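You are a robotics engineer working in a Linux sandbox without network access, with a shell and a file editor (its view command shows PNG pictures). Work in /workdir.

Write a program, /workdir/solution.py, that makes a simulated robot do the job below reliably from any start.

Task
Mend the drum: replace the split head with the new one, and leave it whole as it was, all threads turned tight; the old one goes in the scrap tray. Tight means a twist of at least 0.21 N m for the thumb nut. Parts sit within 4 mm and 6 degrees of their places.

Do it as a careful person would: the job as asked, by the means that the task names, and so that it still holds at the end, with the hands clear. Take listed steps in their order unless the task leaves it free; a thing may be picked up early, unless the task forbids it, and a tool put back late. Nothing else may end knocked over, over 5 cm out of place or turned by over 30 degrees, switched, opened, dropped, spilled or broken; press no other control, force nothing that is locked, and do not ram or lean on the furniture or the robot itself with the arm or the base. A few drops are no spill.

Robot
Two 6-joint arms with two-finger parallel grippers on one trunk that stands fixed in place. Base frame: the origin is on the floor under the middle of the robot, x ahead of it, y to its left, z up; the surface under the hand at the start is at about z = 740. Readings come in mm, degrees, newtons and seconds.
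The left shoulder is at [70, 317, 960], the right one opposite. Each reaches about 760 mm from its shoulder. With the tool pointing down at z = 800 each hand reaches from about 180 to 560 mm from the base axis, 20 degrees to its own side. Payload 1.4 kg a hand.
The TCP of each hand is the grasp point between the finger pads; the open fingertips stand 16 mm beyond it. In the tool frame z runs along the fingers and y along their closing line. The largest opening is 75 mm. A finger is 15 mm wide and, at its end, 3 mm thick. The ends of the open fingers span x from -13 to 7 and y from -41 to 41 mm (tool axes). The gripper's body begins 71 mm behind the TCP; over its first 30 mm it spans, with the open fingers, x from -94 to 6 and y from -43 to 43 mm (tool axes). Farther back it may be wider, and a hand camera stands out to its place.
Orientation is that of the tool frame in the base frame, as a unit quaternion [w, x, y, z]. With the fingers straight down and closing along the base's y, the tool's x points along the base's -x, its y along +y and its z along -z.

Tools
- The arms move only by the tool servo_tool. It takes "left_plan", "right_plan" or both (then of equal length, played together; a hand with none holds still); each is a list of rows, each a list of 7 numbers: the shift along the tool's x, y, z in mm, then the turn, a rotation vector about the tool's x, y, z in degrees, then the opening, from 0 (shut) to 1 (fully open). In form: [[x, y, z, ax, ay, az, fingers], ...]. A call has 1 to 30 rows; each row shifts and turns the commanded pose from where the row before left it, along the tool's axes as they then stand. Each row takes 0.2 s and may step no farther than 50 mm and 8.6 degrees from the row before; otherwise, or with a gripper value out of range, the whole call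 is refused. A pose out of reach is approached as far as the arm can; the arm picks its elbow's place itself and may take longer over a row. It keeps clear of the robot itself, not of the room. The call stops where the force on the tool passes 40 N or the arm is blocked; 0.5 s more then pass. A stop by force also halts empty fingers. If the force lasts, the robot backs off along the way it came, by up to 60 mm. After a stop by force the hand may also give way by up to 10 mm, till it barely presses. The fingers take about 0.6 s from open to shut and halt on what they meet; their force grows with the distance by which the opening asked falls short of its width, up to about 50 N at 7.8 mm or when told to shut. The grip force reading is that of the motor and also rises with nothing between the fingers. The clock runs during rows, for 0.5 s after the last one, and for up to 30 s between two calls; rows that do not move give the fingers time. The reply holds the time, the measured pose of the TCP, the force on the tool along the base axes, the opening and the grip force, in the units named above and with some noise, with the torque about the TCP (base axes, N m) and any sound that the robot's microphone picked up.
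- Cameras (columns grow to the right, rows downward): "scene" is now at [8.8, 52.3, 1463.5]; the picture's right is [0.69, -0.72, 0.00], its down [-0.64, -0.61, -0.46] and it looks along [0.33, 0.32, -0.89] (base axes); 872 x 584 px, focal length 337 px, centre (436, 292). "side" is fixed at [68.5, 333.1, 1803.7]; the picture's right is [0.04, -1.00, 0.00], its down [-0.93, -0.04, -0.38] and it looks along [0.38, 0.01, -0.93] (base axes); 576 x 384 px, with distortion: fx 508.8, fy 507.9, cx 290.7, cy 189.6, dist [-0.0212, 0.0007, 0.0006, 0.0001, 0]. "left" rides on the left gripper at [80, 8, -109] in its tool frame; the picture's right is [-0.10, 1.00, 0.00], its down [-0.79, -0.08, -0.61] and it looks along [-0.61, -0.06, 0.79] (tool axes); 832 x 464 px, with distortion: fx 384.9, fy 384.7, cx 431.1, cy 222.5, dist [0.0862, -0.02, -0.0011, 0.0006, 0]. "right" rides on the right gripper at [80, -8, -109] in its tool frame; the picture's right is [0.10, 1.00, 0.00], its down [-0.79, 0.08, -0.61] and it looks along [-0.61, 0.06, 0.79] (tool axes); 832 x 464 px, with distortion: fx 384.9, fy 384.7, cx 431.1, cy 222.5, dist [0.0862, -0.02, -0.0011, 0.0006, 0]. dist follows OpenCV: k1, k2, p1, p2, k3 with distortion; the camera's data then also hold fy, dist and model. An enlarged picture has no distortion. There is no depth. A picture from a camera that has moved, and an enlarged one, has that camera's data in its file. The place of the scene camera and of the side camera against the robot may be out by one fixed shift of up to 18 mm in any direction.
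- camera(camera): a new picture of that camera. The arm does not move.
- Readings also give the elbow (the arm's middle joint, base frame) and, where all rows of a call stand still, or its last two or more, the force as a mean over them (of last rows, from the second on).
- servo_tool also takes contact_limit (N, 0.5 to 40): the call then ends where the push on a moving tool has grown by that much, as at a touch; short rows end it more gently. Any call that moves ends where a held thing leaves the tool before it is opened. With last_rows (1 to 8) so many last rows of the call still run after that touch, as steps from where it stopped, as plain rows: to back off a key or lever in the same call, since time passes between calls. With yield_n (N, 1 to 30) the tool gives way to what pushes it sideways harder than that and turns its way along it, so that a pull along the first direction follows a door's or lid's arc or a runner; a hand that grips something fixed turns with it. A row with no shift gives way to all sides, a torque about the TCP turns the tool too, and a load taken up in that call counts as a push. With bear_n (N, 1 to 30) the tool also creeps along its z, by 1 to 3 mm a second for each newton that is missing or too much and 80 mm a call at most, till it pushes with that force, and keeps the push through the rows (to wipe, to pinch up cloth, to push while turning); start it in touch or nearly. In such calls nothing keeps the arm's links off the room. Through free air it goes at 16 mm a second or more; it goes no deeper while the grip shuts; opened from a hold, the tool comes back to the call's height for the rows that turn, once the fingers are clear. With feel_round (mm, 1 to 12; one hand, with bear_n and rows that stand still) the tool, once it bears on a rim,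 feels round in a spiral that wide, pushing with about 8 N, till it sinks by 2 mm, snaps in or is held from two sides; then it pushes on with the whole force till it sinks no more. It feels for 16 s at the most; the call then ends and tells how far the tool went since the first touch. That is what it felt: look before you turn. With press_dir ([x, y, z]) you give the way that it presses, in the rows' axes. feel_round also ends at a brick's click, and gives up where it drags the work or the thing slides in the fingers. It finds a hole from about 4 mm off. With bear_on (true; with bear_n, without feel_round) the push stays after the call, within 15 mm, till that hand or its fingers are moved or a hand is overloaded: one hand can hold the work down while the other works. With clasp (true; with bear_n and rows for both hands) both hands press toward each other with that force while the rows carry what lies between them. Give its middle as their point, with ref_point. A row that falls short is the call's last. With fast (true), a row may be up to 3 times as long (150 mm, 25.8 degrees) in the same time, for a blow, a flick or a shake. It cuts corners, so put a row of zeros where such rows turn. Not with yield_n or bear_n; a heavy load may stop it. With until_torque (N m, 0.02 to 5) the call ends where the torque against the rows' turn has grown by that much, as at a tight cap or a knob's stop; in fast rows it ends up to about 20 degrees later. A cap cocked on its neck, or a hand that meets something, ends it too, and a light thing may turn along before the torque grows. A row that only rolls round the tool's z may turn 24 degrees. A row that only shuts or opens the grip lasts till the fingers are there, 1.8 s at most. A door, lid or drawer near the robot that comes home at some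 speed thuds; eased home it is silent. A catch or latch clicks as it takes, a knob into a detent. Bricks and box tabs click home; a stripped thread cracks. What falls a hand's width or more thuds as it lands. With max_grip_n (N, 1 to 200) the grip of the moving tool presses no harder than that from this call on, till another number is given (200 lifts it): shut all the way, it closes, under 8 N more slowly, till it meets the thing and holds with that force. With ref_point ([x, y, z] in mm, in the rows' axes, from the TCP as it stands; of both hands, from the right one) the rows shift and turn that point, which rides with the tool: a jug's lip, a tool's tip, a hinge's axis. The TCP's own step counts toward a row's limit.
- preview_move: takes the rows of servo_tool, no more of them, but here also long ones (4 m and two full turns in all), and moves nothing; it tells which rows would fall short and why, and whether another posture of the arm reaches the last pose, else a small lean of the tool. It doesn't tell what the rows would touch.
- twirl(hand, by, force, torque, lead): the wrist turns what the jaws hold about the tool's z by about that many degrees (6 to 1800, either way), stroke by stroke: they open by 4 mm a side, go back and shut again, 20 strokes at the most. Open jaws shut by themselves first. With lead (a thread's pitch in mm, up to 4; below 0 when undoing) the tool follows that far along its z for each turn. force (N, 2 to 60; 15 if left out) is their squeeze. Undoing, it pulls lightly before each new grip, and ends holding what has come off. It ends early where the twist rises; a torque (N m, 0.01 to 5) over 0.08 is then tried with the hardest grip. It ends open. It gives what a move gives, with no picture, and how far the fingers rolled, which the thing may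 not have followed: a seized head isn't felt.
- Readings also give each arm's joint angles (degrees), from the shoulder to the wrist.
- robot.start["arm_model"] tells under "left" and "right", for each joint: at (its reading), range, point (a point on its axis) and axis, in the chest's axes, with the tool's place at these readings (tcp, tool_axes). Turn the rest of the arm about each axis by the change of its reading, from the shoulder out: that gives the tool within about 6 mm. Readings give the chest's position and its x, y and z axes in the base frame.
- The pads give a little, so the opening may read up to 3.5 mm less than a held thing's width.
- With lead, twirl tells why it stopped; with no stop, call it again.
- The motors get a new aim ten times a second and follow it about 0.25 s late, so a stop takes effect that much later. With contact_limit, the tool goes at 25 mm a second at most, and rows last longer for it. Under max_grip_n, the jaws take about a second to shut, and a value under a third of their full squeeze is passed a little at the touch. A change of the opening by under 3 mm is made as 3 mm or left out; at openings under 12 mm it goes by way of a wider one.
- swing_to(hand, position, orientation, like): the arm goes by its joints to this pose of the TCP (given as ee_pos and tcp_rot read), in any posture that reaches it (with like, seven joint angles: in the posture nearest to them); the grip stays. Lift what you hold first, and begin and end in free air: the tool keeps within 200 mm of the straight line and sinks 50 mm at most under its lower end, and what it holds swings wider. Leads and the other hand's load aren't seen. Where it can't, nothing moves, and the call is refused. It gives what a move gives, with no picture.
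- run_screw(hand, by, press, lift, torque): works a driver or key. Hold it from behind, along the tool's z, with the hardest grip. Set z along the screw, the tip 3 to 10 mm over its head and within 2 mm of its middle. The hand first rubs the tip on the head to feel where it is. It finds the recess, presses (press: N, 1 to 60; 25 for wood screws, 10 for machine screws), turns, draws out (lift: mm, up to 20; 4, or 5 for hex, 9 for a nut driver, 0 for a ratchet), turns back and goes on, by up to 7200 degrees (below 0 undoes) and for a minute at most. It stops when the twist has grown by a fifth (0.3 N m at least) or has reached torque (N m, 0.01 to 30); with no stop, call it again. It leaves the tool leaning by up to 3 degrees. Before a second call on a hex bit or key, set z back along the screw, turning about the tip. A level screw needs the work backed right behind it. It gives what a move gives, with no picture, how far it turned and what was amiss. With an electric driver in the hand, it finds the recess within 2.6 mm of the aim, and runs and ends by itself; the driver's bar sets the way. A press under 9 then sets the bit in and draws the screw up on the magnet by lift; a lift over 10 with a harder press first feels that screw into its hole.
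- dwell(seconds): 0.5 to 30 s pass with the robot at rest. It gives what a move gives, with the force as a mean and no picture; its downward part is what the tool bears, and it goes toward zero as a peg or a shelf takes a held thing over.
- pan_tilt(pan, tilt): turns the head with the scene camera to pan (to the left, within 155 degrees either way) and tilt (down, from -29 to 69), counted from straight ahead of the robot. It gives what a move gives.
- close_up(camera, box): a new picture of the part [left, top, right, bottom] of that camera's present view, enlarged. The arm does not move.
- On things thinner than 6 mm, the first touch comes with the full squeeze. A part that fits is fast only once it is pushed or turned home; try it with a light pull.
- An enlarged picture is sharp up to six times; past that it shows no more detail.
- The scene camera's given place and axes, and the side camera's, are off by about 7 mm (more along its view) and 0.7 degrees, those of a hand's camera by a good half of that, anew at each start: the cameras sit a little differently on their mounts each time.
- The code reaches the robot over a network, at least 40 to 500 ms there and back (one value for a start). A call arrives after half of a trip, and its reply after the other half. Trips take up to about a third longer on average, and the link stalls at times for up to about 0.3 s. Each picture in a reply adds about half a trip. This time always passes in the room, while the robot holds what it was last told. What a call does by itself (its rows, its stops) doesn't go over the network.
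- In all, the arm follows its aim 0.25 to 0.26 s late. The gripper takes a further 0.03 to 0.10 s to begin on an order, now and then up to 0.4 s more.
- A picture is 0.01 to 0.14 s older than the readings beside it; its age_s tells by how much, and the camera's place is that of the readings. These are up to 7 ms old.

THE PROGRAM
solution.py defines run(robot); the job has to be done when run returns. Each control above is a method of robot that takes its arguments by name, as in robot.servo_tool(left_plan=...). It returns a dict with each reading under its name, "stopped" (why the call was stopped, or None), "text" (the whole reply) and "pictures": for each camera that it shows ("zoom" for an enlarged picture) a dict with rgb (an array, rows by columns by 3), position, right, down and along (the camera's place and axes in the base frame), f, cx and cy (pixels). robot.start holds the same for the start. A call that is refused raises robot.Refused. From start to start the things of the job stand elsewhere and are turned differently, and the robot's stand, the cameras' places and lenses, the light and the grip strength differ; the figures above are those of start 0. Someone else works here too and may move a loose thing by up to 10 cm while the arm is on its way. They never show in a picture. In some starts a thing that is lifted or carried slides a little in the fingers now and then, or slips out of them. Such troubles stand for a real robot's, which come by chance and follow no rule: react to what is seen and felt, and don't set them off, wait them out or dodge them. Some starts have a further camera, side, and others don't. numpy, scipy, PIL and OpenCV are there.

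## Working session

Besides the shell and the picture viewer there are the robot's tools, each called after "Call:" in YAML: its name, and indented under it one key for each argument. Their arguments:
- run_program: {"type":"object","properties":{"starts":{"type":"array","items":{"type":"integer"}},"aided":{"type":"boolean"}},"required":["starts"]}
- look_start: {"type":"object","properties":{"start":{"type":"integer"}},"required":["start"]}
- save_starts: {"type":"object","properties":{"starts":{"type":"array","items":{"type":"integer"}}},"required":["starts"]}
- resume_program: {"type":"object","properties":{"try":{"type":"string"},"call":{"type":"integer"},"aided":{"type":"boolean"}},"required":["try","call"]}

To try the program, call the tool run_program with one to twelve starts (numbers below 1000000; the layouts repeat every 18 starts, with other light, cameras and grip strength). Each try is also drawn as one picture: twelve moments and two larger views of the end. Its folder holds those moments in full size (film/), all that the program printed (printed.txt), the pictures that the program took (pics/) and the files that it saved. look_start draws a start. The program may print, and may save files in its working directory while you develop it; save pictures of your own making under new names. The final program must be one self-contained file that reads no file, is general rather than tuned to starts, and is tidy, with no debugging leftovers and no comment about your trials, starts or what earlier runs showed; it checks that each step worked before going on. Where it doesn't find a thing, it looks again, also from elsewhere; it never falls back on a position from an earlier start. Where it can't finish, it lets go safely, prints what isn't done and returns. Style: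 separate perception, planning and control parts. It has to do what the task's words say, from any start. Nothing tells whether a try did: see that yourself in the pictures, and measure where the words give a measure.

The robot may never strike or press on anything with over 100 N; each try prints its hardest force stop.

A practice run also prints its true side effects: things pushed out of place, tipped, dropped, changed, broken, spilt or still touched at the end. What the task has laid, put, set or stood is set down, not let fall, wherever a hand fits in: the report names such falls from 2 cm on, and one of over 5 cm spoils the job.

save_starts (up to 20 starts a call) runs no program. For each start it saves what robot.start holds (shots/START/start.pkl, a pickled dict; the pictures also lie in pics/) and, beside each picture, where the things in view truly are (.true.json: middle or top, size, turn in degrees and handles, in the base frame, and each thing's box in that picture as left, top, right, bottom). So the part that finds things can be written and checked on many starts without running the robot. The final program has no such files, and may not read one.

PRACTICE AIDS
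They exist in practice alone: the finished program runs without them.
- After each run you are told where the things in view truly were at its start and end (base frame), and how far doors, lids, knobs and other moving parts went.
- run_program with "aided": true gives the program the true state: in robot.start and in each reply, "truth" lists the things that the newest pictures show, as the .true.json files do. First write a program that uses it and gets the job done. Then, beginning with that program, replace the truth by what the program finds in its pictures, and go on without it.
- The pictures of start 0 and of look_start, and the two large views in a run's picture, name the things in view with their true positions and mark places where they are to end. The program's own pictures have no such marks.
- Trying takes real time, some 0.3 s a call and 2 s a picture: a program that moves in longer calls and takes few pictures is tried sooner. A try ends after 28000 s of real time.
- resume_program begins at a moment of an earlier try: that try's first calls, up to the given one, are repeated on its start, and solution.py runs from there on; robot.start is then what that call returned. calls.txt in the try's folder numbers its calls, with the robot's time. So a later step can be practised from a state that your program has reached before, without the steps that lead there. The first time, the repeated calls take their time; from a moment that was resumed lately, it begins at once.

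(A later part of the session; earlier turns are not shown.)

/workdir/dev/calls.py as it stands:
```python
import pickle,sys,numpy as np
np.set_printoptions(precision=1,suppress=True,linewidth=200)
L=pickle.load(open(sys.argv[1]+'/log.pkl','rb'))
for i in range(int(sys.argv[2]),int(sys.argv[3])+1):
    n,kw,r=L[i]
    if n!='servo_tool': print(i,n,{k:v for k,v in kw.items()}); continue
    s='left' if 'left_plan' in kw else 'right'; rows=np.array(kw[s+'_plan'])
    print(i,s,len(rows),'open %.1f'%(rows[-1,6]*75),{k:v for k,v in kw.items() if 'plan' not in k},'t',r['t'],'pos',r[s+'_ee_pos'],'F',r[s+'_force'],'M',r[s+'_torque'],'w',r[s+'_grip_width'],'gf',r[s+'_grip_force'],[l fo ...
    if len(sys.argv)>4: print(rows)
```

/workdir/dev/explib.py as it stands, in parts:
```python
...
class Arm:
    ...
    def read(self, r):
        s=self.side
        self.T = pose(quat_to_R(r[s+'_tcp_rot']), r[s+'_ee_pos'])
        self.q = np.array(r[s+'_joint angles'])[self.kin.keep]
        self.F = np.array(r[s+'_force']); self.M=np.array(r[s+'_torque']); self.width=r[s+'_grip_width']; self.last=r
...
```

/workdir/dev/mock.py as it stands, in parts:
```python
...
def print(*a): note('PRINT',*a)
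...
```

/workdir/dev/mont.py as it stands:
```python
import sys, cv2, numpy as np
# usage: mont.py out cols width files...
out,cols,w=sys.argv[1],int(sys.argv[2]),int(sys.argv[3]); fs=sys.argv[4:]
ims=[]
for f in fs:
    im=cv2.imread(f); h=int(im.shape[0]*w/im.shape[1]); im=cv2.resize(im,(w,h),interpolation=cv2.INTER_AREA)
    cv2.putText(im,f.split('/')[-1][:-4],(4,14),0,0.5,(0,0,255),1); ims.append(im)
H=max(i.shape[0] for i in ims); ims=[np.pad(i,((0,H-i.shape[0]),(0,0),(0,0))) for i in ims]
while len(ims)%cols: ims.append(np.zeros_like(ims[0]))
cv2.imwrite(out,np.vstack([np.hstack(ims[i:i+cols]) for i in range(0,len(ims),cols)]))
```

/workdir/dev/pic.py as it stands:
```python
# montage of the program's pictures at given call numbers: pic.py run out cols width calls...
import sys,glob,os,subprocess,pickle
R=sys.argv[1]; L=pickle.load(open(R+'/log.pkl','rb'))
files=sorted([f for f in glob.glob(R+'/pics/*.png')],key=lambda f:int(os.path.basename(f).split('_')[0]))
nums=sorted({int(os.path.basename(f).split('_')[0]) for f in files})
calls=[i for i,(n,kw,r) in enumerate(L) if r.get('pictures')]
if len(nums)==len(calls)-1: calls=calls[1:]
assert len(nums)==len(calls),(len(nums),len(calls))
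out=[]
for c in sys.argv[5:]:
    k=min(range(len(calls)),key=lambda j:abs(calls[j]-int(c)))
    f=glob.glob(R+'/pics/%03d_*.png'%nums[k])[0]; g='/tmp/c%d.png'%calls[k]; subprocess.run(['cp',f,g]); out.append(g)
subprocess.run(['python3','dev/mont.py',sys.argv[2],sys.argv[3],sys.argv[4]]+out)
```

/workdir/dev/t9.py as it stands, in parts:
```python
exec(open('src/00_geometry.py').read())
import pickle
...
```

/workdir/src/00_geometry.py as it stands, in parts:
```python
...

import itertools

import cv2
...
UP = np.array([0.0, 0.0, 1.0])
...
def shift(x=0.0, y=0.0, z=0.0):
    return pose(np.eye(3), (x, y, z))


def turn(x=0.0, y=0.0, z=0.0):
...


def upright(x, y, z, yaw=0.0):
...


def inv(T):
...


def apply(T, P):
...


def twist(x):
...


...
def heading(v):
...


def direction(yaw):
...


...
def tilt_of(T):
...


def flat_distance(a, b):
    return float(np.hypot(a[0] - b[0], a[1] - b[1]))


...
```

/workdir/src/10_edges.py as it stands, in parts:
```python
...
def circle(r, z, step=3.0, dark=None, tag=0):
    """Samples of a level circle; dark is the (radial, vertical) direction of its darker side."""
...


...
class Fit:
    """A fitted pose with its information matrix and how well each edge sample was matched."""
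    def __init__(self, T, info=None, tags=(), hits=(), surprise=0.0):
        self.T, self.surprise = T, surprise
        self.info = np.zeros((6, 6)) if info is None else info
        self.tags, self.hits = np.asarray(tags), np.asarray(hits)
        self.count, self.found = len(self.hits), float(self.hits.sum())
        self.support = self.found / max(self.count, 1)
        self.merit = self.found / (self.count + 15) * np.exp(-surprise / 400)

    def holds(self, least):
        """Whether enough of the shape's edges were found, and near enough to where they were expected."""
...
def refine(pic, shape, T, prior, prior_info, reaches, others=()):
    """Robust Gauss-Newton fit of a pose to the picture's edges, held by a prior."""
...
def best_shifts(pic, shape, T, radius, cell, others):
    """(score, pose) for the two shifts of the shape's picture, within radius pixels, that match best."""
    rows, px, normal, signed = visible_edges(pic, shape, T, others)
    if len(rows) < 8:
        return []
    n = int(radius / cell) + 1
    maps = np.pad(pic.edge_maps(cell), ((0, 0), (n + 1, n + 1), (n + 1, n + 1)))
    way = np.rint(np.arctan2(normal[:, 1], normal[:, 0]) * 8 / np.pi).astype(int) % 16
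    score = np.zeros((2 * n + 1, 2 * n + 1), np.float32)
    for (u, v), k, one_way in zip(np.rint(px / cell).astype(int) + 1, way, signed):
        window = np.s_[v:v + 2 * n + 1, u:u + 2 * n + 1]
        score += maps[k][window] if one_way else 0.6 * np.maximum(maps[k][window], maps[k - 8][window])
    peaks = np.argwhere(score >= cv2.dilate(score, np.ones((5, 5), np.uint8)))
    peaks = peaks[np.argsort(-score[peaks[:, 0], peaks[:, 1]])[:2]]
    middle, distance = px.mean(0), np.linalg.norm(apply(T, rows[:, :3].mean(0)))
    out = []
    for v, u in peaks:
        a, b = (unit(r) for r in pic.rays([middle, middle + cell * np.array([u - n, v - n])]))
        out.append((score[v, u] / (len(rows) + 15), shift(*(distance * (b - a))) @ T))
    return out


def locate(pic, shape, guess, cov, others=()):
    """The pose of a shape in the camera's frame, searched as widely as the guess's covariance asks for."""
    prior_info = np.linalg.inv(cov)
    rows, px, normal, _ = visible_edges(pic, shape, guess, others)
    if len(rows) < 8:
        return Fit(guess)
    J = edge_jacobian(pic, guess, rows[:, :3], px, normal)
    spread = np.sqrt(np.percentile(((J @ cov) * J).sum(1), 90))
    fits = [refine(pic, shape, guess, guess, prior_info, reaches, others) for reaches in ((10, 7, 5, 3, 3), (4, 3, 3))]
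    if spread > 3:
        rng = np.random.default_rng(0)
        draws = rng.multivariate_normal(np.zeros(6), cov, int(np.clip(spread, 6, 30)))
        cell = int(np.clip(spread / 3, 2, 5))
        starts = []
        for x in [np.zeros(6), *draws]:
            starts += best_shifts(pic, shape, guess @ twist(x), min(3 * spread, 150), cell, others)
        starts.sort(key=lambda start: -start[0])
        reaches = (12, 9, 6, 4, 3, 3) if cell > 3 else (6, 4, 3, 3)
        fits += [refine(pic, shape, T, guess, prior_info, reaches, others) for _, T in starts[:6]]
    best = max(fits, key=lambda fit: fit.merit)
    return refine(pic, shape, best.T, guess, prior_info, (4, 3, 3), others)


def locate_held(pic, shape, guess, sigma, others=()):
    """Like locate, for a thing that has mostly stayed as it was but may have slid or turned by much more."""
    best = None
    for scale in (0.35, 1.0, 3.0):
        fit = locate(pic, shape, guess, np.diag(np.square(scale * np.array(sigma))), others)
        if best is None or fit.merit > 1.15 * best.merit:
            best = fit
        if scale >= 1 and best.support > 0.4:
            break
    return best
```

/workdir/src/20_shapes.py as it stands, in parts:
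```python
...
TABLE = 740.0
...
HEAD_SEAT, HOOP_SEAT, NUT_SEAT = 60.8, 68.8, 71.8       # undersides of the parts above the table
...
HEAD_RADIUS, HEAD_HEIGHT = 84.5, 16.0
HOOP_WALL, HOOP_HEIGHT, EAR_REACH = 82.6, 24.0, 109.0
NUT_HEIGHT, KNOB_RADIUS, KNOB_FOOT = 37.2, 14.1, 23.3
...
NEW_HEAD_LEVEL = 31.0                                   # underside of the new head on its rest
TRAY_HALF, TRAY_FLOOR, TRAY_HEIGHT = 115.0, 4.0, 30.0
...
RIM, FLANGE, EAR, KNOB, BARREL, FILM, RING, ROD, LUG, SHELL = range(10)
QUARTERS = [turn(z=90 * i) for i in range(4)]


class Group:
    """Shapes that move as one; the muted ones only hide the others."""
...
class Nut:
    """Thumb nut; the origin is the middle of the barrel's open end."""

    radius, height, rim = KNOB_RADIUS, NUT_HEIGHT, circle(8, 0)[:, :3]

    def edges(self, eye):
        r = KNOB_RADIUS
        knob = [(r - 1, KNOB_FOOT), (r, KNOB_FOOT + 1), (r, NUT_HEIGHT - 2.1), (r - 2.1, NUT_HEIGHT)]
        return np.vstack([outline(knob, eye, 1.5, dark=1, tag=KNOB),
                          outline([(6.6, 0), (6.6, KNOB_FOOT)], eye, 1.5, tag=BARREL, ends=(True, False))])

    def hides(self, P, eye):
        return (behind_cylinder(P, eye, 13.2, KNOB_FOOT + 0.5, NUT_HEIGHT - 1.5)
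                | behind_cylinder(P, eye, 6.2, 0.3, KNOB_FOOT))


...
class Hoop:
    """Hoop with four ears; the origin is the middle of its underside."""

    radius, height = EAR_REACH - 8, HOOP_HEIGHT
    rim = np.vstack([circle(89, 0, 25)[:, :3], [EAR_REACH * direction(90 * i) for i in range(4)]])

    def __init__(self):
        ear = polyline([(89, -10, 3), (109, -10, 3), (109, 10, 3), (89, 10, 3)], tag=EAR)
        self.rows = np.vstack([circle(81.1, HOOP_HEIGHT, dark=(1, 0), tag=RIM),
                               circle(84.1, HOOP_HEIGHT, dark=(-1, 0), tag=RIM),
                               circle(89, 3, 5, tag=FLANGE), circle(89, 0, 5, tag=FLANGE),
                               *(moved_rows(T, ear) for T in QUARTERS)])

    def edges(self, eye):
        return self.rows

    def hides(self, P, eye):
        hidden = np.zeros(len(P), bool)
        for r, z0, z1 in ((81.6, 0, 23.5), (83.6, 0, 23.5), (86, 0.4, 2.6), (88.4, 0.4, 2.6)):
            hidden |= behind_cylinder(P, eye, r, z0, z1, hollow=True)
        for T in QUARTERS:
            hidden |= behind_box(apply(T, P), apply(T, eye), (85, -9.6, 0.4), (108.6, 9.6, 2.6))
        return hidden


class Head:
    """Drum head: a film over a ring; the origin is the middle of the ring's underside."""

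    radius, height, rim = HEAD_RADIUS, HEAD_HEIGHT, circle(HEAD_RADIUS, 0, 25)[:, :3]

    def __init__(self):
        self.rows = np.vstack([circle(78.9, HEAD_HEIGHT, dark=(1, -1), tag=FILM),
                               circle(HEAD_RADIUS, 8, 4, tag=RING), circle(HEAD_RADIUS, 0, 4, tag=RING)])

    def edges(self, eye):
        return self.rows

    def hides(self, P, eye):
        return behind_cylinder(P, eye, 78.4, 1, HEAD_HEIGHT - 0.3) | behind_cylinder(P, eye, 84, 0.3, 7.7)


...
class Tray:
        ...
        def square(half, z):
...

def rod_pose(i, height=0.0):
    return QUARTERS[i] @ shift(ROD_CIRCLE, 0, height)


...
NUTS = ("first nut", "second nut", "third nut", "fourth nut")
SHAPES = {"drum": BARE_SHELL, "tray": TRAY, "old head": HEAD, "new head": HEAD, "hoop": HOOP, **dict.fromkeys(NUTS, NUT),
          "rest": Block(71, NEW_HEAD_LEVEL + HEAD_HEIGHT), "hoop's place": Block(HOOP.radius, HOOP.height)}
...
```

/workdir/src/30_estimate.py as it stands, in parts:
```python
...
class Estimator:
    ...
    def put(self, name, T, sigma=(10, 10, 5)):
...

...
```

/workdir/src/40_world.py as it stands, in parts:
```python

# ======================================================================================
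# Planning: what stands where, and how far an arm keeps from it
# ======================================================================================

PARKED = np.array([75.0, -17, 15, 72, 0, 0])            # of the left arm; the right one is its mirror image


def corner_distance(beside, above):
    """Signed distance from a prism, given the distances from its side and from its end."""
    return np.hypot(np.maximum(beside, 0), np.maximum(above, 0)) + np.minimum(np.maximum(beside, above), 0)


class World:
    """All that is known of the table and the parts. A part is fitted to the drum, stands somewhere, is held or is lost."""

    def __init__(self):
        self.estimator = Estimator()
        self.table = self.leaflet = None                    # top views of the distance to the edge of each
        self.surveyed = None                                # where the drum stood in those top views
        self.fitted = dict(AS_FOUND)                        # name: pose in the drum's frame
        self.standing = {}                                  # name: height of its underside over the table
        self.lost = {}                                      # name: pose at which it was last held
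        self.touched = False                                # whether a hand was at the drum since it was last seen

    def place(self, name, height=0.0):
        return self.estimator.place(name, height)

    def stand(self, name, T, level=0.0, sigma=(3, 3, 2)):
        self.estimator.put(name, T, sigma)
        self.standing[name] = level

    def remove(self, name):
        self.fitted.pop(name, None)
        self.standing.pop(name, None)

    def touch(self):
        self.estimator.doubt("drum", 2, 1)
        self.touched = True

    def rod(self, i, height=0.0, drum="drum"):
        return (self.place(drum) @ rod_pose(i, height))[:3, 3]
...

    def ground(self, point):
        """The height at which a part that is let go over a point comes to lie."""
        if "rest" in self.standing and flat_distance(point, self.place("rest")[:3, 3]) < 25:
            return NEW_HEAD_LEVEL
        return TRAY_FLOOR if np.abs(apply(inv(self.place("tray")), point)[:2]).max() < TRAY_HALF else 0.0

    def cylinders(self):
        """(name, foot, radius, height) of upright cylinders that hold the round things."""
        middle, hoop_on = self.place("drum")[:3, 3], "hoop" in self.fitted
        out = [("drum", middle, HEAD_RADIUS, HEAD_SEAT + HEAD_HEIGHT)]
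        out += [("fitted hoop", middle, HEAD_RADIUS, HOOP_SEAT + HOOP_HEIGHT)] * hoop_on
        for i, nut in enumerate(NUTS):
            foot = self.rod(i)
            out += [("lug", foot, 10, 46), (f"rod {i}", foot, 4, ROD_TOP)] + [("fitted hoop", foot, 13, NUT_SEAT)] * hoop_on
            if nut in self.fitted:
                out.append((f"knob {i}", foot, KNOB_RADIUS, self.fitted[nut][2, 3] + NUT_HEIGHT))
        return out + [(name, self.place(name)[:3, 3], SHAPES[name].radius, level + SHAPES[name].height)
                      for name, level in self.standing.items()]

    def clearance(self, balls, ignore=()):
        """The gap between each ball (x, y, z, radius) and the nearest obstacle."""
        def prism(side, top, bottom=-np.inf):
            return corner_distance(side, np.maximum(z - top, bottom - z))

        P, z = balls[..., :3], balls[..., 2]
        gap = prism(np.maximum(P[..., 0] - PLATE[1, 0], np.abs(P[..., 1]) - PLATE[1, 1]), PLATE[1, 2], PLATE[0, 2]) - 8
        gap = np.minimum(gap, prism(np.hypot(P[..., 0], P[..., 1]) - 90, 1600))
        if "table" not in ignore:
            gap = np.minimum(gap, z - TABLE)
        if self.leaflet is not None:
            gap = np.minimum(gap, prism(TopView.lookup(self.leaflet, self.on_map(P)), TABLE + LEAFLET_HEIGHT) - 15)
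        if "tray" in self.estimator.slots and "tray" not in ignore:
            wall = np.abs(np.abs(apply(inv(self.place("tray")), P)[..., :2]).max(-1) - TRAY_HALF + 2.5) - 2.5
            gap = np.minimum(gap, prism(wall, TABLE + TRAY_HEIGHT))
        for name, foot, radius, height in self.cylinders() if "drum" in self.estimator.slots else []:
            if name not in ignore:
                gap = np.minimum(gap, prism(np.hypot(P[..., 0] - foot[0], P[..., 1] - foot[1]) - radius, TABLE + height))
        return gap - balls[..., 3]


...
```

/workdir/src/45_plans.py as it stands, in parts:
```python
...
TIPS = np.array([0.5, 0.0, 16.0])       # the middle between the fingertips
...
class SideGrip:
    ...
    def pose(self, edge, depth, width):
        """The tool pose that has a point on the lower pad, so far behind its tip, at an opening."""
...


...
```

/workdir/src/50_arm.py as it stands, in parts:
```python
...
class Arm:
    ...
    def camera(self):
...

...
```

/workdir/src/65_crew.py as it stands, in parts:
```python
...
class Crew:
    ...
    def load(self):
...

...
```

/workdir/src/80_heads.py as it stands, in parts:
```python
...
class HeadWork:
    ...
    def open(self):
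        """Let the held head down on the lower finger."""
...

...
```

View /workdir/view/a.png

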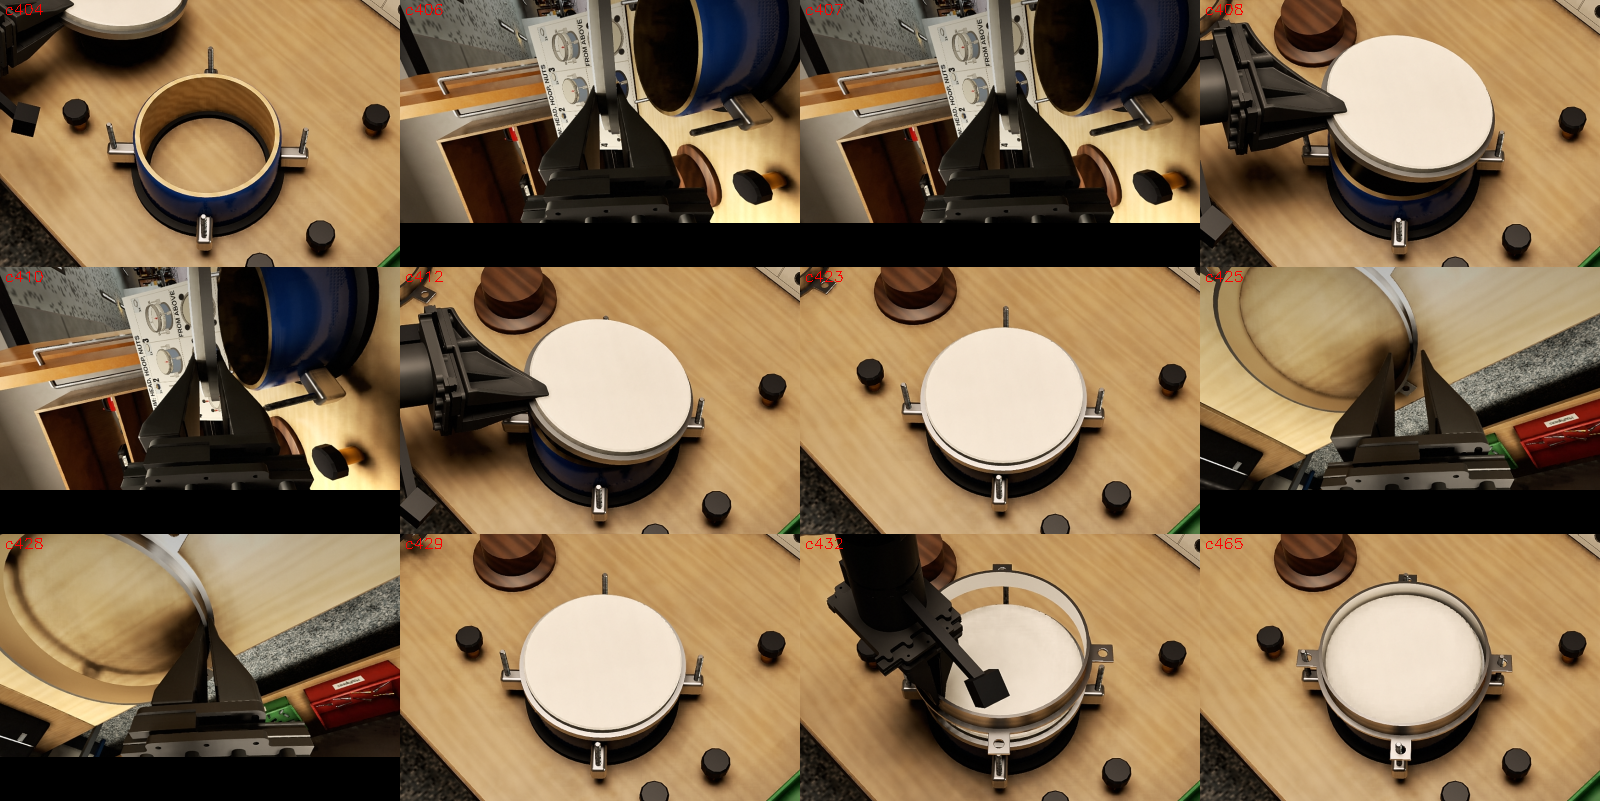

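```bash
cd /workdir && R=runs/019_start1; python3 dev/calls.py $R 464 467 | cut -c1-220; cat > /tmp/p.py <<'EOF'
import pickle,sys,numpy as np
exec(open('/workdir/dev/off.py').read())
L=pickle.load(open(sys.argv[1]+'/log.pkl','rb')); i=int(sys.argv[2])
n,kw,r=L[i]; s='left' if 'left_plan' in kw else 'right'
T=pose(Rotation.from_quat(r[s+'_tcp_rot'],scalar_first=True).as_matrix(),r[s+'_ee_pos']); out=[T]
for row in kw[s+'_plan'][::-1]: T=T@inv(twist(np.array(row[:6]))); out.append(T)
for T in out[::-1]: print(T[:3,3],'tip',apply(T,TIPS),'cam',apply(T,(80,0,-112)))
EOF
python3 /tmp/p.py $R 466; python3 dev/pic.py $R view/a.png 3 500 467 476 485
```

```text
464 left 23 open 24.0 {} t 998.5 pos [122.7, 515.5, 1041.3] F [2.9, 2.8, 2.9] M [0.0, -0.06, 0.02] w 24.2 gf 0.1 []
465 close_up {'camera': 'scene', 'box': [360, 218, 497, 355]}
466 left 26 open 55.0 {} t 1007.4 pos [473.7, 157.7, 813.6] F [-2.2, 2.2, 1.3] M [0.04, 0.04, 0.07] w 55.2 gf 0.0 []
467 close_up {'camera': 'left', 'box': [322, 0, 509, 187]}
[ 114.7  510.3 1045.8] tip [ 115.9  515.3 1030.7] cam [  87.3  399.1 1122.2]
[ 114.7  510.3 1045.8] tip [ 115.9  515.3 1030.7] cam [  87.3  399.1 1122.2]
[ 132.8  522.4 1044. ] tip [ 134.7  527.6 1029. ] cam [  96.2  412.  1117.7]
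[ 154.2  527.  1032.3] tip [ 156.6  532.  1017.3] cam [ 107.   421.1 1106.4]
[ 177.5  531.5 1024.2] tip [ 180.4  536.4 1009.2] cam [ 119.6  430.1 1097.1]
[ 201.6  533.6 1015.7] tip [ 205.1  538.2 1000.8] cam [ 133.6  437.7 1087.3]
[ 226.3  533.  1006.8] tip [230.4 537.3 992. ] cam [ 148.8  443.6 1077.1]
[251.3 529.7 997.6] tip [256.  533.7 982.8] cam [ 164.9  447.7 1066.5]
[276.4 523.7 988. ] tip [281.6 527.3 973.3] cam [ 181.8  450.  1055.6]
[301.2 515.  978.2] tip [306.8 518.2 963.6] cam [ 199.2  450.3 1044.3]
[325.4 503.6 968. ] tip [331.5 506.3 953.5] cam [ 217.   448.7 1032.7]
[348.7 489.5 957.6] tip [355.3 491.7 943.1] cam [ 234.8  445.  1020.8]
[371.  472.9 946.9] tip [377.8 474.5 932.5] cam [ 252.6  439.3 1008.6]
[391.8 453.9 936. ] tip [399.  454.8 921.7] cam [270.  431.6 996.1]
[411.  432.5 924.9] tip [418.4 432.9 910.7] cam [286.8 422.  983.4]
[428.2 409.1 913.6] tip [435.8 408.7 899.5] cam [302.9 410.4 970.5]
[443.4 383.8 902.1] tip [451.1 382.7 888.1] cam [318.  397.  957.4]
[456.2 356.7 890.6] tip [464.  354.9 876.7] cam [332.  381.9 944.1]
[466.6 328.3 878.9] tip [474.3 325.7 865.1] cam [344.6 365.2 930.8]
[474.3 298.6 867.1] tip [481.9 295.3 853.4] cam [355.7 347.1 917.3]
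[479.2 268.  855.2] tip [486.7 263.9 841.6] cam [365.1 327.8 903.7]
[481.3 236.7 843.3] tip [488.5 232.  829.9] cam [372.8 307.3 890.1]
[480.5 205.1 831.4] tip [487.4 199.6 818.1] cam [378.6 286.  876.4]
[476.7 173.5 819.5] tip [483.3 167.3 806.3] cam [382.4 263.9 862.8]
[473.7 157.7 813.6] tip [480.1 151.2 800.4] cam [383.5 252.6 856. ]
[473.7 157.7 813.6] tip [480.1 151.2 800.4] cam [383.5 252.6 856. ]
[473.7 157.7 813.6] tip [480.1 151.2 800.4] cam [383.5 252.6 856. ]
```

View /workdir/view/a.png

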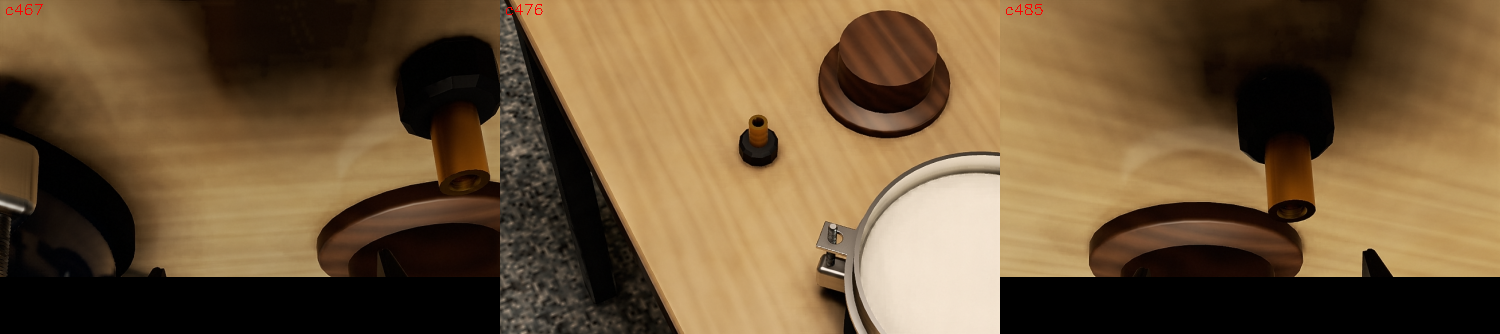

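```bash
cd /workdir && grep -h "held .* nut" runs/019_start*/notes.txt | cut -c1-170; python3 dev/mont.py view/a.png 5 320 $(ls runs/019_start0/o*h.jpg | head -8) $(ls runs/019_start1/o*h.jpg | head -2) $(ls runs/019_start2/o*h.jpg | head -5)
```

```text
 held first nut # 91 sup 0.48 n 57 moved [-0.2  0.  -0.7  0.  -1.1 -0. ] tilt 0.5 w 28.5 est [469.4 411.9 862.7] true [459, 419, 861] -119 2
 held first nut # 94 sup 0.50 n 54 moved [-0.2 -0.1  0.5 -2.6 -0.1 -0. ] tilt 2.7 w 28.5 est [473.  510.1 780.1] true [460, 516, 781] 158 2
 held second nut # 161 sup 0.57 n 58 moved [ 0.1  0.2 -0.3 -0.1 -0.  -0. ] tilt 0.4 w 28.1 est [329.3 414.6 865.4] true [318, 420, 865] -118 0
 held second nut # 164 sup 0.52 n 57 moved [-0.1  0.1  0.2 -0.1 -0.2 -0. ] tilt 0.4 w 28.1 est [338.5 496.9 779.2] true [328, 502, 778] -121 0
 held third nut # 230 sup 0.63 n 51 moved [  1.2   1.3  -0.5  -0.1 -27.1   0.1] tilt 26.9 w 28.5 est [335.1 273.9 867.1] true [322, 280, 866] -116 2
 held third nut # 233 sup 0.52 n 51 moved [ 0.3  0.  -0.5 -0.  -0.2 -0. ] tilt 1.5 w 28.5 est [375.4 210.  777.2] true [367, 221, 776] 142 26
 held fourth nut # 314 sup 0.66 n 57 moved [-1.2  0.7  0.1  0.  -0.7 -0. ] tilt 0.3 w 28.1 est [470.9 275.3 863.2] true [462, 281, 862] -120 0
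 held fourth nut # 317 sup 0.55 n 56 moved [-0.  -0.   0.1  0.  -0.   0. ] tilt 0.4 w 28.1 est [542.3 248.4 776.7] true [537, 254, 772] 142 1
 held first nut # 427 sup 0.44 n 51 moved [-0.6 -0.4 -2.   0.  -3.8  0. ] tilt 3.8 w 28.5 est [471.6 509.5 785.2] true [461, 513, 785] 159 2
 held first nut # 446 sup 0.50 n 56 moved [ 0.9  0.3 -1.7 -0.2  2.5 -0. ] tilt 2.5 w 28.5 est [473.  413.1 879.9] true [461, 417, 880] 122 4
 held first nut # 454 sup 0.43 n 57 moved [-0.1  0.4  0.2 -0.7  1.2 -0. ] tilt 1.1 w 28.5 est [472.1 414.7 837.3] true [460, 418, 839] 122 2
 held second nut # 528 sup 0.40 n 59 moved [-2.3 -0.  -1.2 -0.  -1.2  0. ] tilt 2.2 w 28.5 est [345.3 494.2 795. ] true [332, 499, 797] -119 4
 held second nut # 533 sup 0.46 n 61 moved [ 0.6  0.1 -1.4 -0.1  1.  -0. ] tilt 1.1 w 28.5 est [334.1 417.  873.5] true [321, 422, 874] -131 4
 held second nut # 536 sup 0.47 n 58 moved [ 0.2 -0.1 -0.   0.2  0.2  0. ] tilt 0.5 w 28.1 est [333.5 417.6 836.6] true [322, 422, 837] -131 0
 held first nut # 126 sup 0.58 n 80 moved [-1.7 -1.2 -2.7  1.7 -1.8 -0. ] tilt 1.8 w 28.0 est [518.9  15.4 868. ] true [518, 11, 867] -137 2
 held first nut # 129 sup 0.47 n 80 moved [ 0.1  0.1 -0.2 -0.   0.   0. ] tilt 0.2 w 28.0 est [471.9 162.  780.1] true [472, 155, 779] 142 1
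 held second nut # 196 sup 0.56 n 54 moved [-1.2  0.4 -0.2 -0.5 -0.3  0. ] tilt 0.6 w 28.0 est [429.5 113.8 868.3] true [430, 109, 868] -161 0
 held second nut # 199 sup 0.47 n 54 moved [-0.2  0.   0.  -0.   0.3  0. ] tilt 0.4 w 28.0 est [ 330.4 -103.4  779.6] true [331, -108, 780] 75 1
 held third nut # 266 sup 0.55 n 57 moved [-1.8  0.6  1.  -0.1  0.3  0. ] tilt 0.5 w 27.8 est [319.9  14.1 866.3] true [321, 10, 867] -166 0
 held third nut # 269 sup 0.51 n 58 moved [-0.1  0.   0.1  0.  -0.  -0. ] tilt 0.2 w 27.8 est [292.7 -42.9 779.1] true [295, -47, 781] 120 0
 held fourth nut # 351 sup 0.52 n 57 moved [ 0.2  1.  -1.8 -0.2  0.5 -0. ] tilt 0.9 w 27.8 est [416.5 -88.4 864.7] true [418, -91, 862] -160 0
 held fourth nut # 354 sup 0.44 n 56 moved [-0.   0.1 -0.  -0.1 -0.1 -0. ] tilt 0.4 w 27.8 est [ 470.9 -174.7  775.7] true [474, -176, 774] 172 1
 held first nut # 91 sup 0.47 n 58 moved [ 0.4  0.7 -0.4 -0.5 -1.6 -0. ] tilt 1.9 w 28.4 est [484.3 163.9 866. ] true [488, 163, 866] -74 4
 held first nut # 94 sup 0.44 n 60 moved [-0.1  0.   0.3 -0.   0.2 -0. ] tilt 0.2 w 28.4 est [556.2 212.2 777.9] true [558, 210, 778] -1 2
 held second nut # 160 sup 0.60 n 60 moved [-0.2  0.8 -0.6 -0.8 -0.1 -0. ] tilt 1.0 w 28.2 est [383.3  66.7 865.3] true [388, 65, 865] -73 2
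 held second nut # 163 sup 0.60 n 60 moved [ 0.1  0.  -0.1 -0.1 -0.1 -0. ] tilt 0.6 w 28.2 est [544.  309.7 779.9] true [545, 307, 780] -131 1
 held fourth nut # 343 sup 0.70 n 76 moved [ 0.3 -1.9 -0.9  0.8 -1.4 -0. ] tilt 1.1 w 27.7 est [580.7  78.3 864.7] true [584, 79, 863] -17 1
 held fourth nut # 346 sup 0.67 n 76 moved [-0.1 -0.   0.1 -0.  -0.1  0. ] tilt 0.3 w 27.7 est [638.1 151.9 774.8] true [639, 151, 775] -48 2
 held third nut # 443 sup 0.65 n 73 moved [-0.1 -1.5 -1.2 -0.1  1.1  0. ] tilt 1.6 w 28.2 est [490.  -29.5 865.7] true [492, -31, 864] -62 2
 held third nut # 446 sup 0.60 n 75 moved [ 0.2 -0.1 -0.4 -0.  -0.2  0. ] tilt 0.4 w 28.2 est [507.2 -93.4 776.9] true [510, -91, 776] -31 1
```

View /workdir/view/a.png

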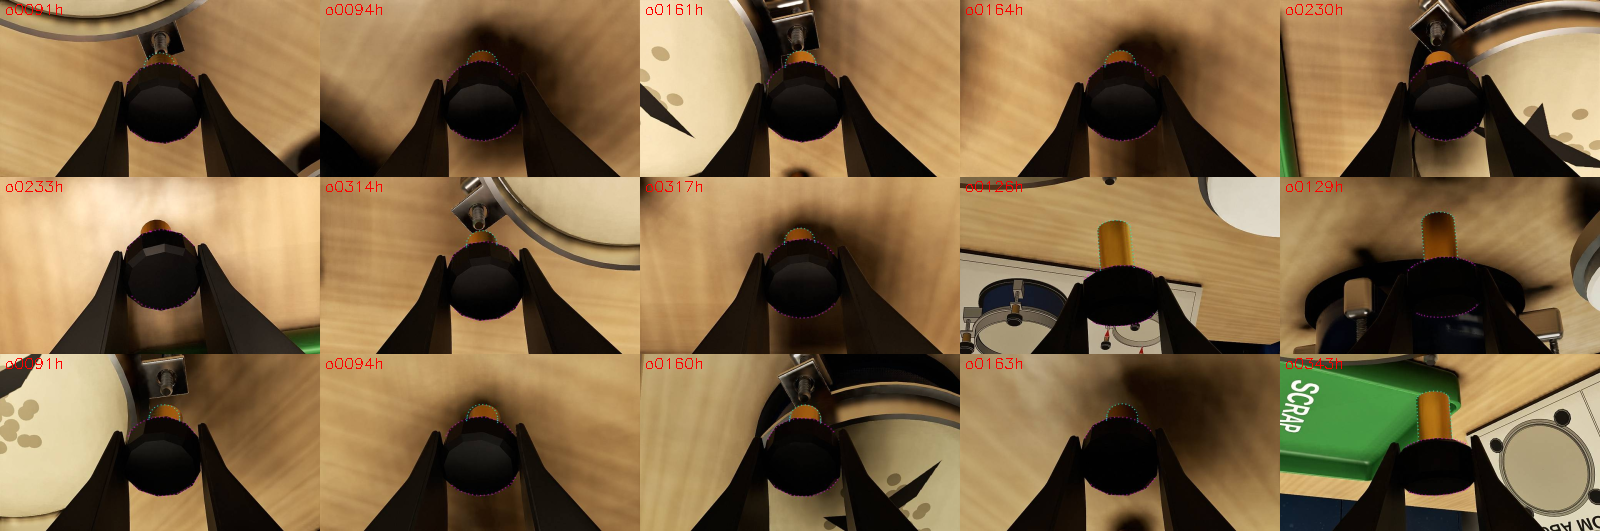

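```bash
cd /workdir && sed -n '/MISHAP # 460/,/MISHAP # 583/p' runs/019_start0/notes.txt | grep -E "NUT|stroke|regrip|INSERT|tip|twist|#.*servo|pick" | cut -c1-150 | awk 'NR<=12 || NR>=22' | head -60; python3 dev/pic.py runs/019_start0 view/a.png 4 400 446 454 457 459
```

```text
MISHAP # 460 regrip < run_down < fit_nuts | the fingers did not get round the first nut
NUT 0 left 0 -90 120 t 929.3
   regrip miss [ 3.27  0.54 -4.65] bias [0. 0. 0.]
   stroke -209.9 -> 5.92  homing [ 0. -0.] end miss [-2.36  0.44 -1.82] w 27.7 Mz 0.07 F [ 2.2  1.  -1.7]
   regrip miss [ 2.44  0.7  -4.65] bias [-1.64 -0.27  2.33]
   stroke -209.7 -> 5.33  homing [-0. -0.] end miss [-1.35  0.35 -0.92] w 27.7 Mz 0.08 F [ 3.9  1.2 -1.4]
   regrip miss [ 1.41 -0.16 -1.87] bias [-2.86 -0.62  4.  ]
   stroke -209.0 -> 4.75  homing [-0. -0.] end miss [-1.35  0.48 -0.18] w 28.1 Mz 0.06 F [ 3.8  0.  -1. ]
   regrip miss [ 0.99  0.99 -2.6 ] bias [-3.56 -0.54  4.  ]
   stroke -209.3 -> 4.17  homing [-0. -0.] end miss [-1.39  0.55 -0.36] w 28.1 Mz 0.06 F [ 6.7  2.3 -4.5]
   regrip miss [ 1.86 -0.15 -3.74] bias [-4.   -1.03  4.  ]
   stroke -209.4 -> 3.59  homing [-0.  0.] end miss [-0.43  0.12 -1.16] w 27.7 Mz 0.09 F [ 9.1  2.  -2.3]
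   stroke -112.8 -> 0.95  homing [-0. -0.] end miss [ 1.2  -1.73 -3.47] w 27.7 Mz 0.05 F [-7.1 -1.1 -2.8]
NUT 1 left 0 -81 129 t 1042.9
   pick miss [ 0.88 -3.57 -4.71]
   tip 533 sup 0.63 n 106 [-0.07 -0.67 -0.01]
INSERT 0 [0. 0. 0.] landing [ 0.87 -2.11 -3.32] miss [-0.24 -0.24 -8.1 ] F [-1.3  0.   2.7]
   regrip miss [ 3.65  2.01 -3.06] bias [0. 0. 0.]
   stroke -209.7 -> 5.92  homing [-0. -0.] end miss [-0.53 -0.63 -0.05] w 28.1 Mz 0.05 F [ 1.3  2.7 -3.1]
   regrip miss [ 2.24  1.58 -1.21] bias [-1.82 -1.01  1.53]
   stroke -208.9 -> 5.34  homing [-0. -0.] end miss [-1.48 -1.42  0.32] w 28.1 Mz 0.04 F [ 3.4  2.9 -2.8]
   regrip miss [ 1.54 -0.17 -0.54] bias [-2.95 -1.79  2.13]
   stroke -208.9 -> 4.76  homing [ 0. -0.] end miss [-2.16 -1.7   0.62] w 28.1 Mz 0.04 F [ 2.7  2.7 -3.5]
   regrip miss [ 1.27  0.09 -0.72] bias [-3.72 -1.71  2.41]
   stroke -209.2 -> 4.18  homing [ 0. -0.] end miss [-2.26 -2.74  0.28] w 28.1 Mz 0.04 F [ 2.5  2.1 -4.6]
   regrip miss [-0.33  0.25 -0.98] bias [-4.   -1.75  2.77]
   stroke -209.4 -> 3.59  homing [0.01 0.  ] end miss [-2.55 -3.86  0.56] w 28.1 Mz 0.06 F [ 0.   1.9 -4.6]
   regrip miss [ 0.02 -0.56 -0.37] bias [-3.83 -1.88  3.26]
   stroke -209.2 -> 3.01  homing [1.67 0.62] end miss [-0.9  -1.2   0.22] w 28.1 Mz 0.04 F [ 4.   2.4 -3.4]
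   regrip miss [ 0.54  1.61 -0.19] bias [-3.85 -1.6   3.44]
   stroke -208.8 -> 2.43  homing [2.36 0.9 ] end miss [-1.87 -2.09  0.07] w 28.1 Mz 0.02 F [ 2.7  1.7 -4.6]
   regrip miss [-0.73  0.72  0.5 ] bias [-4.   -2.4   3.54]
   stroke -208.9 -> 1.85  homing [3.31 1.56] end miss [ 0.35 -0.57  0.16] w 27.7 Mz 0.06 F [ 2.   2.6 -4. ]
   regrip miss [-0.29  0.55  0.6 ] bias [-3.64 -2.76  3.29]
   stroke -209.2 -> 1.27  homing [3.5  1.53] end miss [-1.45 -2.09 -0.18] w 28.1 Mz 0.06 F [ 2.   2.6 -2.9]
   regrip miss [-0.83 -0.21 -0.37] bias [-3.49 -3.04  2.99]
   stroke -115.4 -> 0.95  homing [4.3  1.99] end miss [-1.06  1.07  0.92] w 28.1 Mz 0.05 F [-5.2  0.5 -3.9]
NUT 2 left 0 -111 99 t 1161.4
MISHAP # 583 confirm < pick_up < fit_nuts | the third nut is not seen where it was
```

View /workdir/view/a.png

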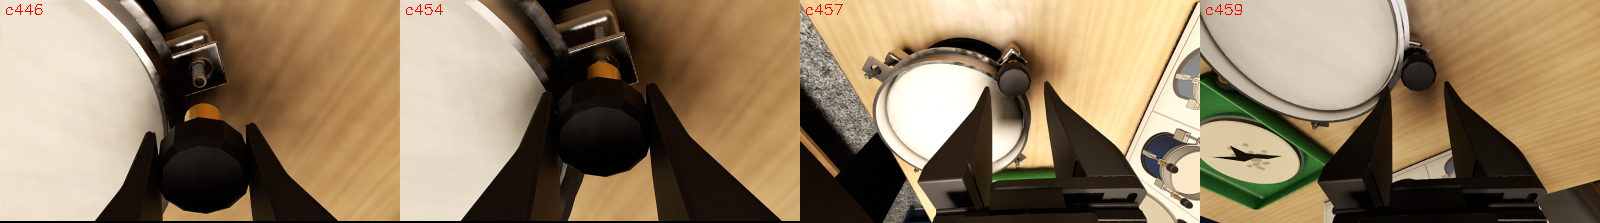

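```bash
cd /workdir && rm -rf old/src19 && cp -r src old/src19 && cat > /tmp/sub.py <<'EOF'
def sub(path,a,b):
    path='/workdir/'+path; s=open(path).read(); assert s.count(a)==1,(path,a,s.count(a)); open(path,'w').write(s.replace(a,b))
def cut(path,a,b,new):
    """replace from a up to (not including) b; b=None: to the end"""
    path='/workdir/'+path; s=open(path).read(); assert s.count(a)==1,(path,a,s.count(a)); i=s.index(a); j=len(s) if b is None else s.index(b,i+1)
    open(path,'w').write(s[:i]+new+s[j:])
EOF
python3 - <<'EOF'
exec(open('/tmp/sub.py').read())
# geometry
sub('src/00_geometry.py','import itertools\n','import collections\nimport itertools\n')
sub('src/00_geometry.py','''def flat_distance(a, b):''','''def levelled(T, z):
    return upright(T[0, 3], T[1, 3], z, heading(T[:, 0]))


def flat_distance(a, b):''')
# edges
sub('src/10_edges.py','''        self.merit = self.found / (self.count + 15) * np.exp(-surprise / 400)
''','''        self.merit = self.found / (self.count + 15) * np.exp(-surprise / 400)
        self.evidence = (self.found - 0.2 * self.count) * np.exp(-surprise / 400)
''')
sub('src/10_edges.py','''    """(score, pose) for the two shifts of the shape's picture, within radius pixels, that match best."""''',
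'''    """(score, samples, pose) for the two shifts of the shape's picture, within radius pixels, that match best."""''')
sub('src/10_edges.py','''out.append((score[v, u] / (len(rows) + 15), shift(*(distance * (b - a))) @ T))''','''out.append((score[v, u], len(rows), shift(*(distance * (b - a))) @ T))''')
sub('src/10_edges.py','''starts.sort(key=lambda start: -start[0])''','''starts.sort(key=lambda start: -start[0] / (start[1] + 15))''')
sub('src/10_edges.py','''for _, T in starts[:6]]''','''for _, _, T in starts[:6]]''')
sub('src/10_edges.py','''        if best is None or fit.merit > 1.15 * best.merit:
            best = fit
        if scale >= 1''','''        if best is None or fit.evidence > best.evidence + 0.25 * abs(best.evidence):
            best = fit
        if scale >= 1''')
# shapes
sub('src/20_shapes.py','''    radius, height, rim = KNOB_RADIUS, NUT_HEIGHT, circle(8, 0)[:, :3]
''','''    radius, height = KNOB_RADIUS, NUT_HEIGHT
    rim = np.vstack([circle(r, z, 12)[:, :3] for r, z in ((6.6, 0), (KNOB_RADIUS, KNOB_FOOT), (KNOB_RADIUS, NUT_HEIGHT - 1))])
    tilts, spins = {0: 1, 45: 8, 80: 16, 130: 8, 180: 1}, (0,)
''')
sub('src/20_shapes.py','''eye, 1.5, tag=BARREL''','''eye, 0.8, tag=BARREL''')
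sub('src/20_shapes.py','''[EAR_REACH * direction(90 * i) for i in range(4)]])
''','''[EAR_REACH * direction(90 * i) for i in range(4)]])
    tilts, spins = RING_TILTS, range(0, 90, 6)
''')
sub('src/20_shapes.py','''circle(HEAD_RADIUS, 0, 25)[:, :3]
''','''circle(HEAD_RADIUS, 0, 25)[:, :3]
    tilts, spins = RING_TILTS, (0,)
''')
sub('src/20_shapes.py','''QUARTERS = [turn(z=90 * i) for i in range(4)]
''','''QUARTERS = [turn(z=90 * i) for i in range(4)]
RING_TILTS = {0: 1, 8: 6, 16: 12, 24: 16, 32: 20, 40: 24}   # ways to lie: a tilt, and in how many directions it is tried
''')
sub('src/20_shapes.py','''def rod_pose(i, height=0.0):''','''def middle_of(shape, T):
    return apply(T, shape.height / 2 * UP)


def rested(shape, T, z):
    """A part's pose, raised or lowered until its lowest point is at a height."""
    return shift(z=z - apply(T, shape.rim)[:, 2].min()) @ T


def rod_pose(i, height=0.0):''')
open('/workdir/src/27_fallen.py','w').write('''

# ======================================================================================
# Perception: parts that have fallen or been moved
# ======================================================================================

class FallenSearch:
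    """Searches one picture for a part that may lie in any way, on any of a few levels."""

    LEVELS = (2.0, NEW_HEAD_LEVEL, HEAD_SEAT + 14)

    def __init__(self, pic, camera, shape, ground, others):
        self.pic, self.camera, self.shape, self.ground, self.others = pic, camera, shape, ground, others
        self.attitudes = [rested(shape, turn(z=360 * k / count) @ turn(y=tilt) @ shift(z=-shape.height / 2), 0)
                          for tilt, count in shape.tilts.items() for k in range(count)]

    def guesses(self, near, radius):
        """(score, pose) for each attitude where its edges match best within a radius of a point, the best first."""
        eye, back, out = self.camera[:3, 3], inv(self.camera), []
        scale = self.pic.f[0] / np.linalg.norm(near - eye)
        cell = int(np.clip(max(2.5 * scale, radius * scale / 40), 2, 8))
        for attitude, level in itertools.product(self.attitudes, self.LEVELS):
            height = TABLE + level + middle_of(self.shape, attitude)[2]
            at = eye + (near - eye) * (height - eye[2]) / (near[2] - eye[2])
            if level > 5 and max(self.ground(at + radius * s * direction(a)) for a in range(0, 360, 30) for s in (0, 0.5, 1)) < level - 8:
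                continue
            T = shift(at[0], at[1], TABLE + level) @ attitude
            for score, count, S in best_shifts(self.pic, self.shape, back @ T, radius * scale, cell, ()):
                ray = middle_of(self.shape, self.camera @ S) - eye
                middle = eye + ray * (height - eye[2]) / ray[2]
                if ray[2] < 0 and (level < 5 or abs(self.ground(middle) - level) < 8):
                    out.append((score - 0.2 * count, shift(*(middle - at)) @ T))
        return sorted(out, key=lambda guess: -guess[0])

    def refined(self, T, reaches):
        """(fit, pose); the part may turn about its middle and hardly rise."""
        middle = shift(*middle_of(self.shape, T))
        prior, tipping = inv(self.camera) @ middle, 2 if abs(T[2, 2]) > 0.999 else 8
        fit = refine(self.pic, Group([(self.shape, inv(middle) @ T)]), prior, prior,
                     np.diag(1 / np.square([10, 10, 4, tipping, tipping, 10])), reaches, self.others)
        return fit, self.camera @ fit.T @ inv(middle) @ T

    def best(self, near, radius):
        """The best (fit, pose) within a radius of a point."""
        def strongest(fits):
            return max(fits, key=lambda pair: pair[0].evidence, default=(Fit(np.eye(4)), np.eye(4)))

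        places = []
        for _, T in self.guesses(near, radius):
            middle = middle_of(self.shape, T)
            if len(places) < 3 and all(np.linalg.norm(middle - place) > 30 for place in places):
                places.append(middle)
        _, T = strongest([self.refined(T, (10, 7, 5, 3, 3)) for place in places for _, T in self.guesses(place, 25)[:12]])
        return strongest([self.refined(T @ turn(z=spin), (8, 5, 3, 3)) for spin in self.shape.spins])
''')
# world
sub('src/40_world.py','''# name: height of its underside over the table''','''# name: pose in the frame of its place on the table''')
cut('src/40_world.py','''    def stand(self, name''','''    def remove(self''','''    def pose(self, name):
        return self.place(name) @ self.standing.get(name, np.eye(4))

    def stand(self, name, T, sigma=(3, 3, 2)):
        self.estimator.put(name, T, sigma)
        self.standing[name] = inv(self.place(name)) @ T

    def toppled(self, name):
        return name in self.standing and tilt_of(self.standing[name]) > 0.1

    def stands_on(self, name, level):
        return name in self.standing and not self.toppled(name) and abs(self.standing[name][2, 3] - level) < 1

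''')
cut('src/40_world.py','''    def ground(self''','''    def cylinders''','''    def ground(self, point):
        """The height at which a part that is let go over a point comes to lie."""
        if flat_distance(point, self.place("drum")[:3, 3]) < HEAD_RADIUS:
            return HEAD_SEAT + HEAD_HEIGHT
        if "rest" in self.standing and flat_distance(point, self.place("rest")[:3, 3]) < 35:
            return NEW_HEAD_LEVEL
        return TRAY_FLOOR if np.abs(apply(inv(self.place("tray")), point)[:2]).max() < TRAY_HALF else 0.0

    def lay(self, name, T):
        """Note a part that was found at a pose; one that lies about level on the ground is taken to do so exactly."""
        level = self.ground(T[:3, 3])
        flat = tilt_of(T) < (25 if name in NUTS else 3.5) and abs(T[2, 3] - TABLE - level) < 9
        self.stand(name, levelled(T, TABLE + level) if flat else T)

''')
cut('src/40_world.py','''        return out + [(name, self.place(name)''','''    def clearance''','''        for name in self.standing:
            shape, T = SHAPES[name], self.pose(name)
            middle, cos, sin = middle_of(shape, T), abs(T[2, 2]), np.hypot(*T[:2, 2])
            out.append((name, middle * [1, 1, 0] + TABLE * UP, shape.radius + sin * shape.height / 4,
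                        middle[2] - TABLE + cos * shape.height / 2 + sin * shape.radius))
        return out

''')
EOF
grep -n "standing\|\.stand(" src/4[5]*.py src/[5-9]*.py dev/lib4.py dev/mock.py | cut -c1-170
```

```text
src/45_plans.py:27:    """The azimuth at which a hand takes a standing nut best; None if it cannot."""
src/45_plans.py:28:    foot = world.place(name, world.standing[name])[:3, 3]
src/45_plans.py:40:        if NUTS[i] in world.standing and plan_pick(world, reach, NUTS[i], lean) is None:
src/45_plans.py:141:        hoop, ignore = world.place("hoop", world.standing["hoop"]), ("table", "hoop")
src/45_plans.py:255:                world.stand("hoop's place", spot)
src/60_eyes.py:35:        centre = self.world.place(name, self.world.standing.get(name, 0) + shape.height / 2)[:3, 3]
src/60_eyes.py:52:        estimator, level = self.estimator, self.world.standing.get(name, 0.0)
src/60_eyes.py:87:        level = self.world.standing.get(name, 0.0)
src/65_crew.py:90:        world.stand("new head", head, NEW_HEAD_LEVEL, (20, 20, 2))
src/65_crew.py:146:            world.stand(name, T, world.ground(T[:3, 3]), (8, 8, 5))
src/65_crew.py:162:        for name in ("drum", "tray", *world.standing):
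src/65_crew.py:180:            self.world.stand(arm.load, arm.tool @ arm.load_pose)
src/70_nuts.py:164:        world.stand(self.name, arm.tool @ arm.load_pose, sigma=(2, 2, 1))
src/70_nuts.py:177:        level = world.standing[self.name]
src/75_hoop.py:17:        name, level = ("drum", HOOP_SEAT) if "hoop" in world.fitted else ("hoop", world.standing["hoop"])
src/75_hoop.py:44:        self.world.stand("hoop", arm.tool @ arm.load_pose)
src/80_heads.py:64:        world.stand("rest", world.place(self.name))
src/80_heads.py:89:        world.stand(self.name, shift(*(edge + HEAD_RADIUS * grip.ahead)), TRAY_FLOOR, (8, 8, 1))
src/90_job.py:33:        rods = self.nut_order([i for i, name in enumerate(NUTS) if name not in world.standing])
src/90_job.py:38:            world.stand("hoop's place", plan[2])
src/90_job.py:65:        if "old head" not in world.standing:
src/90_job.py:88:            if world.standing.get("new head", NEW_HEAD_LEVEL) != NEW_HEAD_LEVEL:
src/90_job.py:118:            if NUTS[i] in world.standing:
dev/mock.py:26:    W.estimator.put('drum',shift(*s)@D); W.estimator.put('tray',shift(*s)@Tr); W.stand('new head',shift(*s)@H,NEW_HEAD_LEVEL)
```

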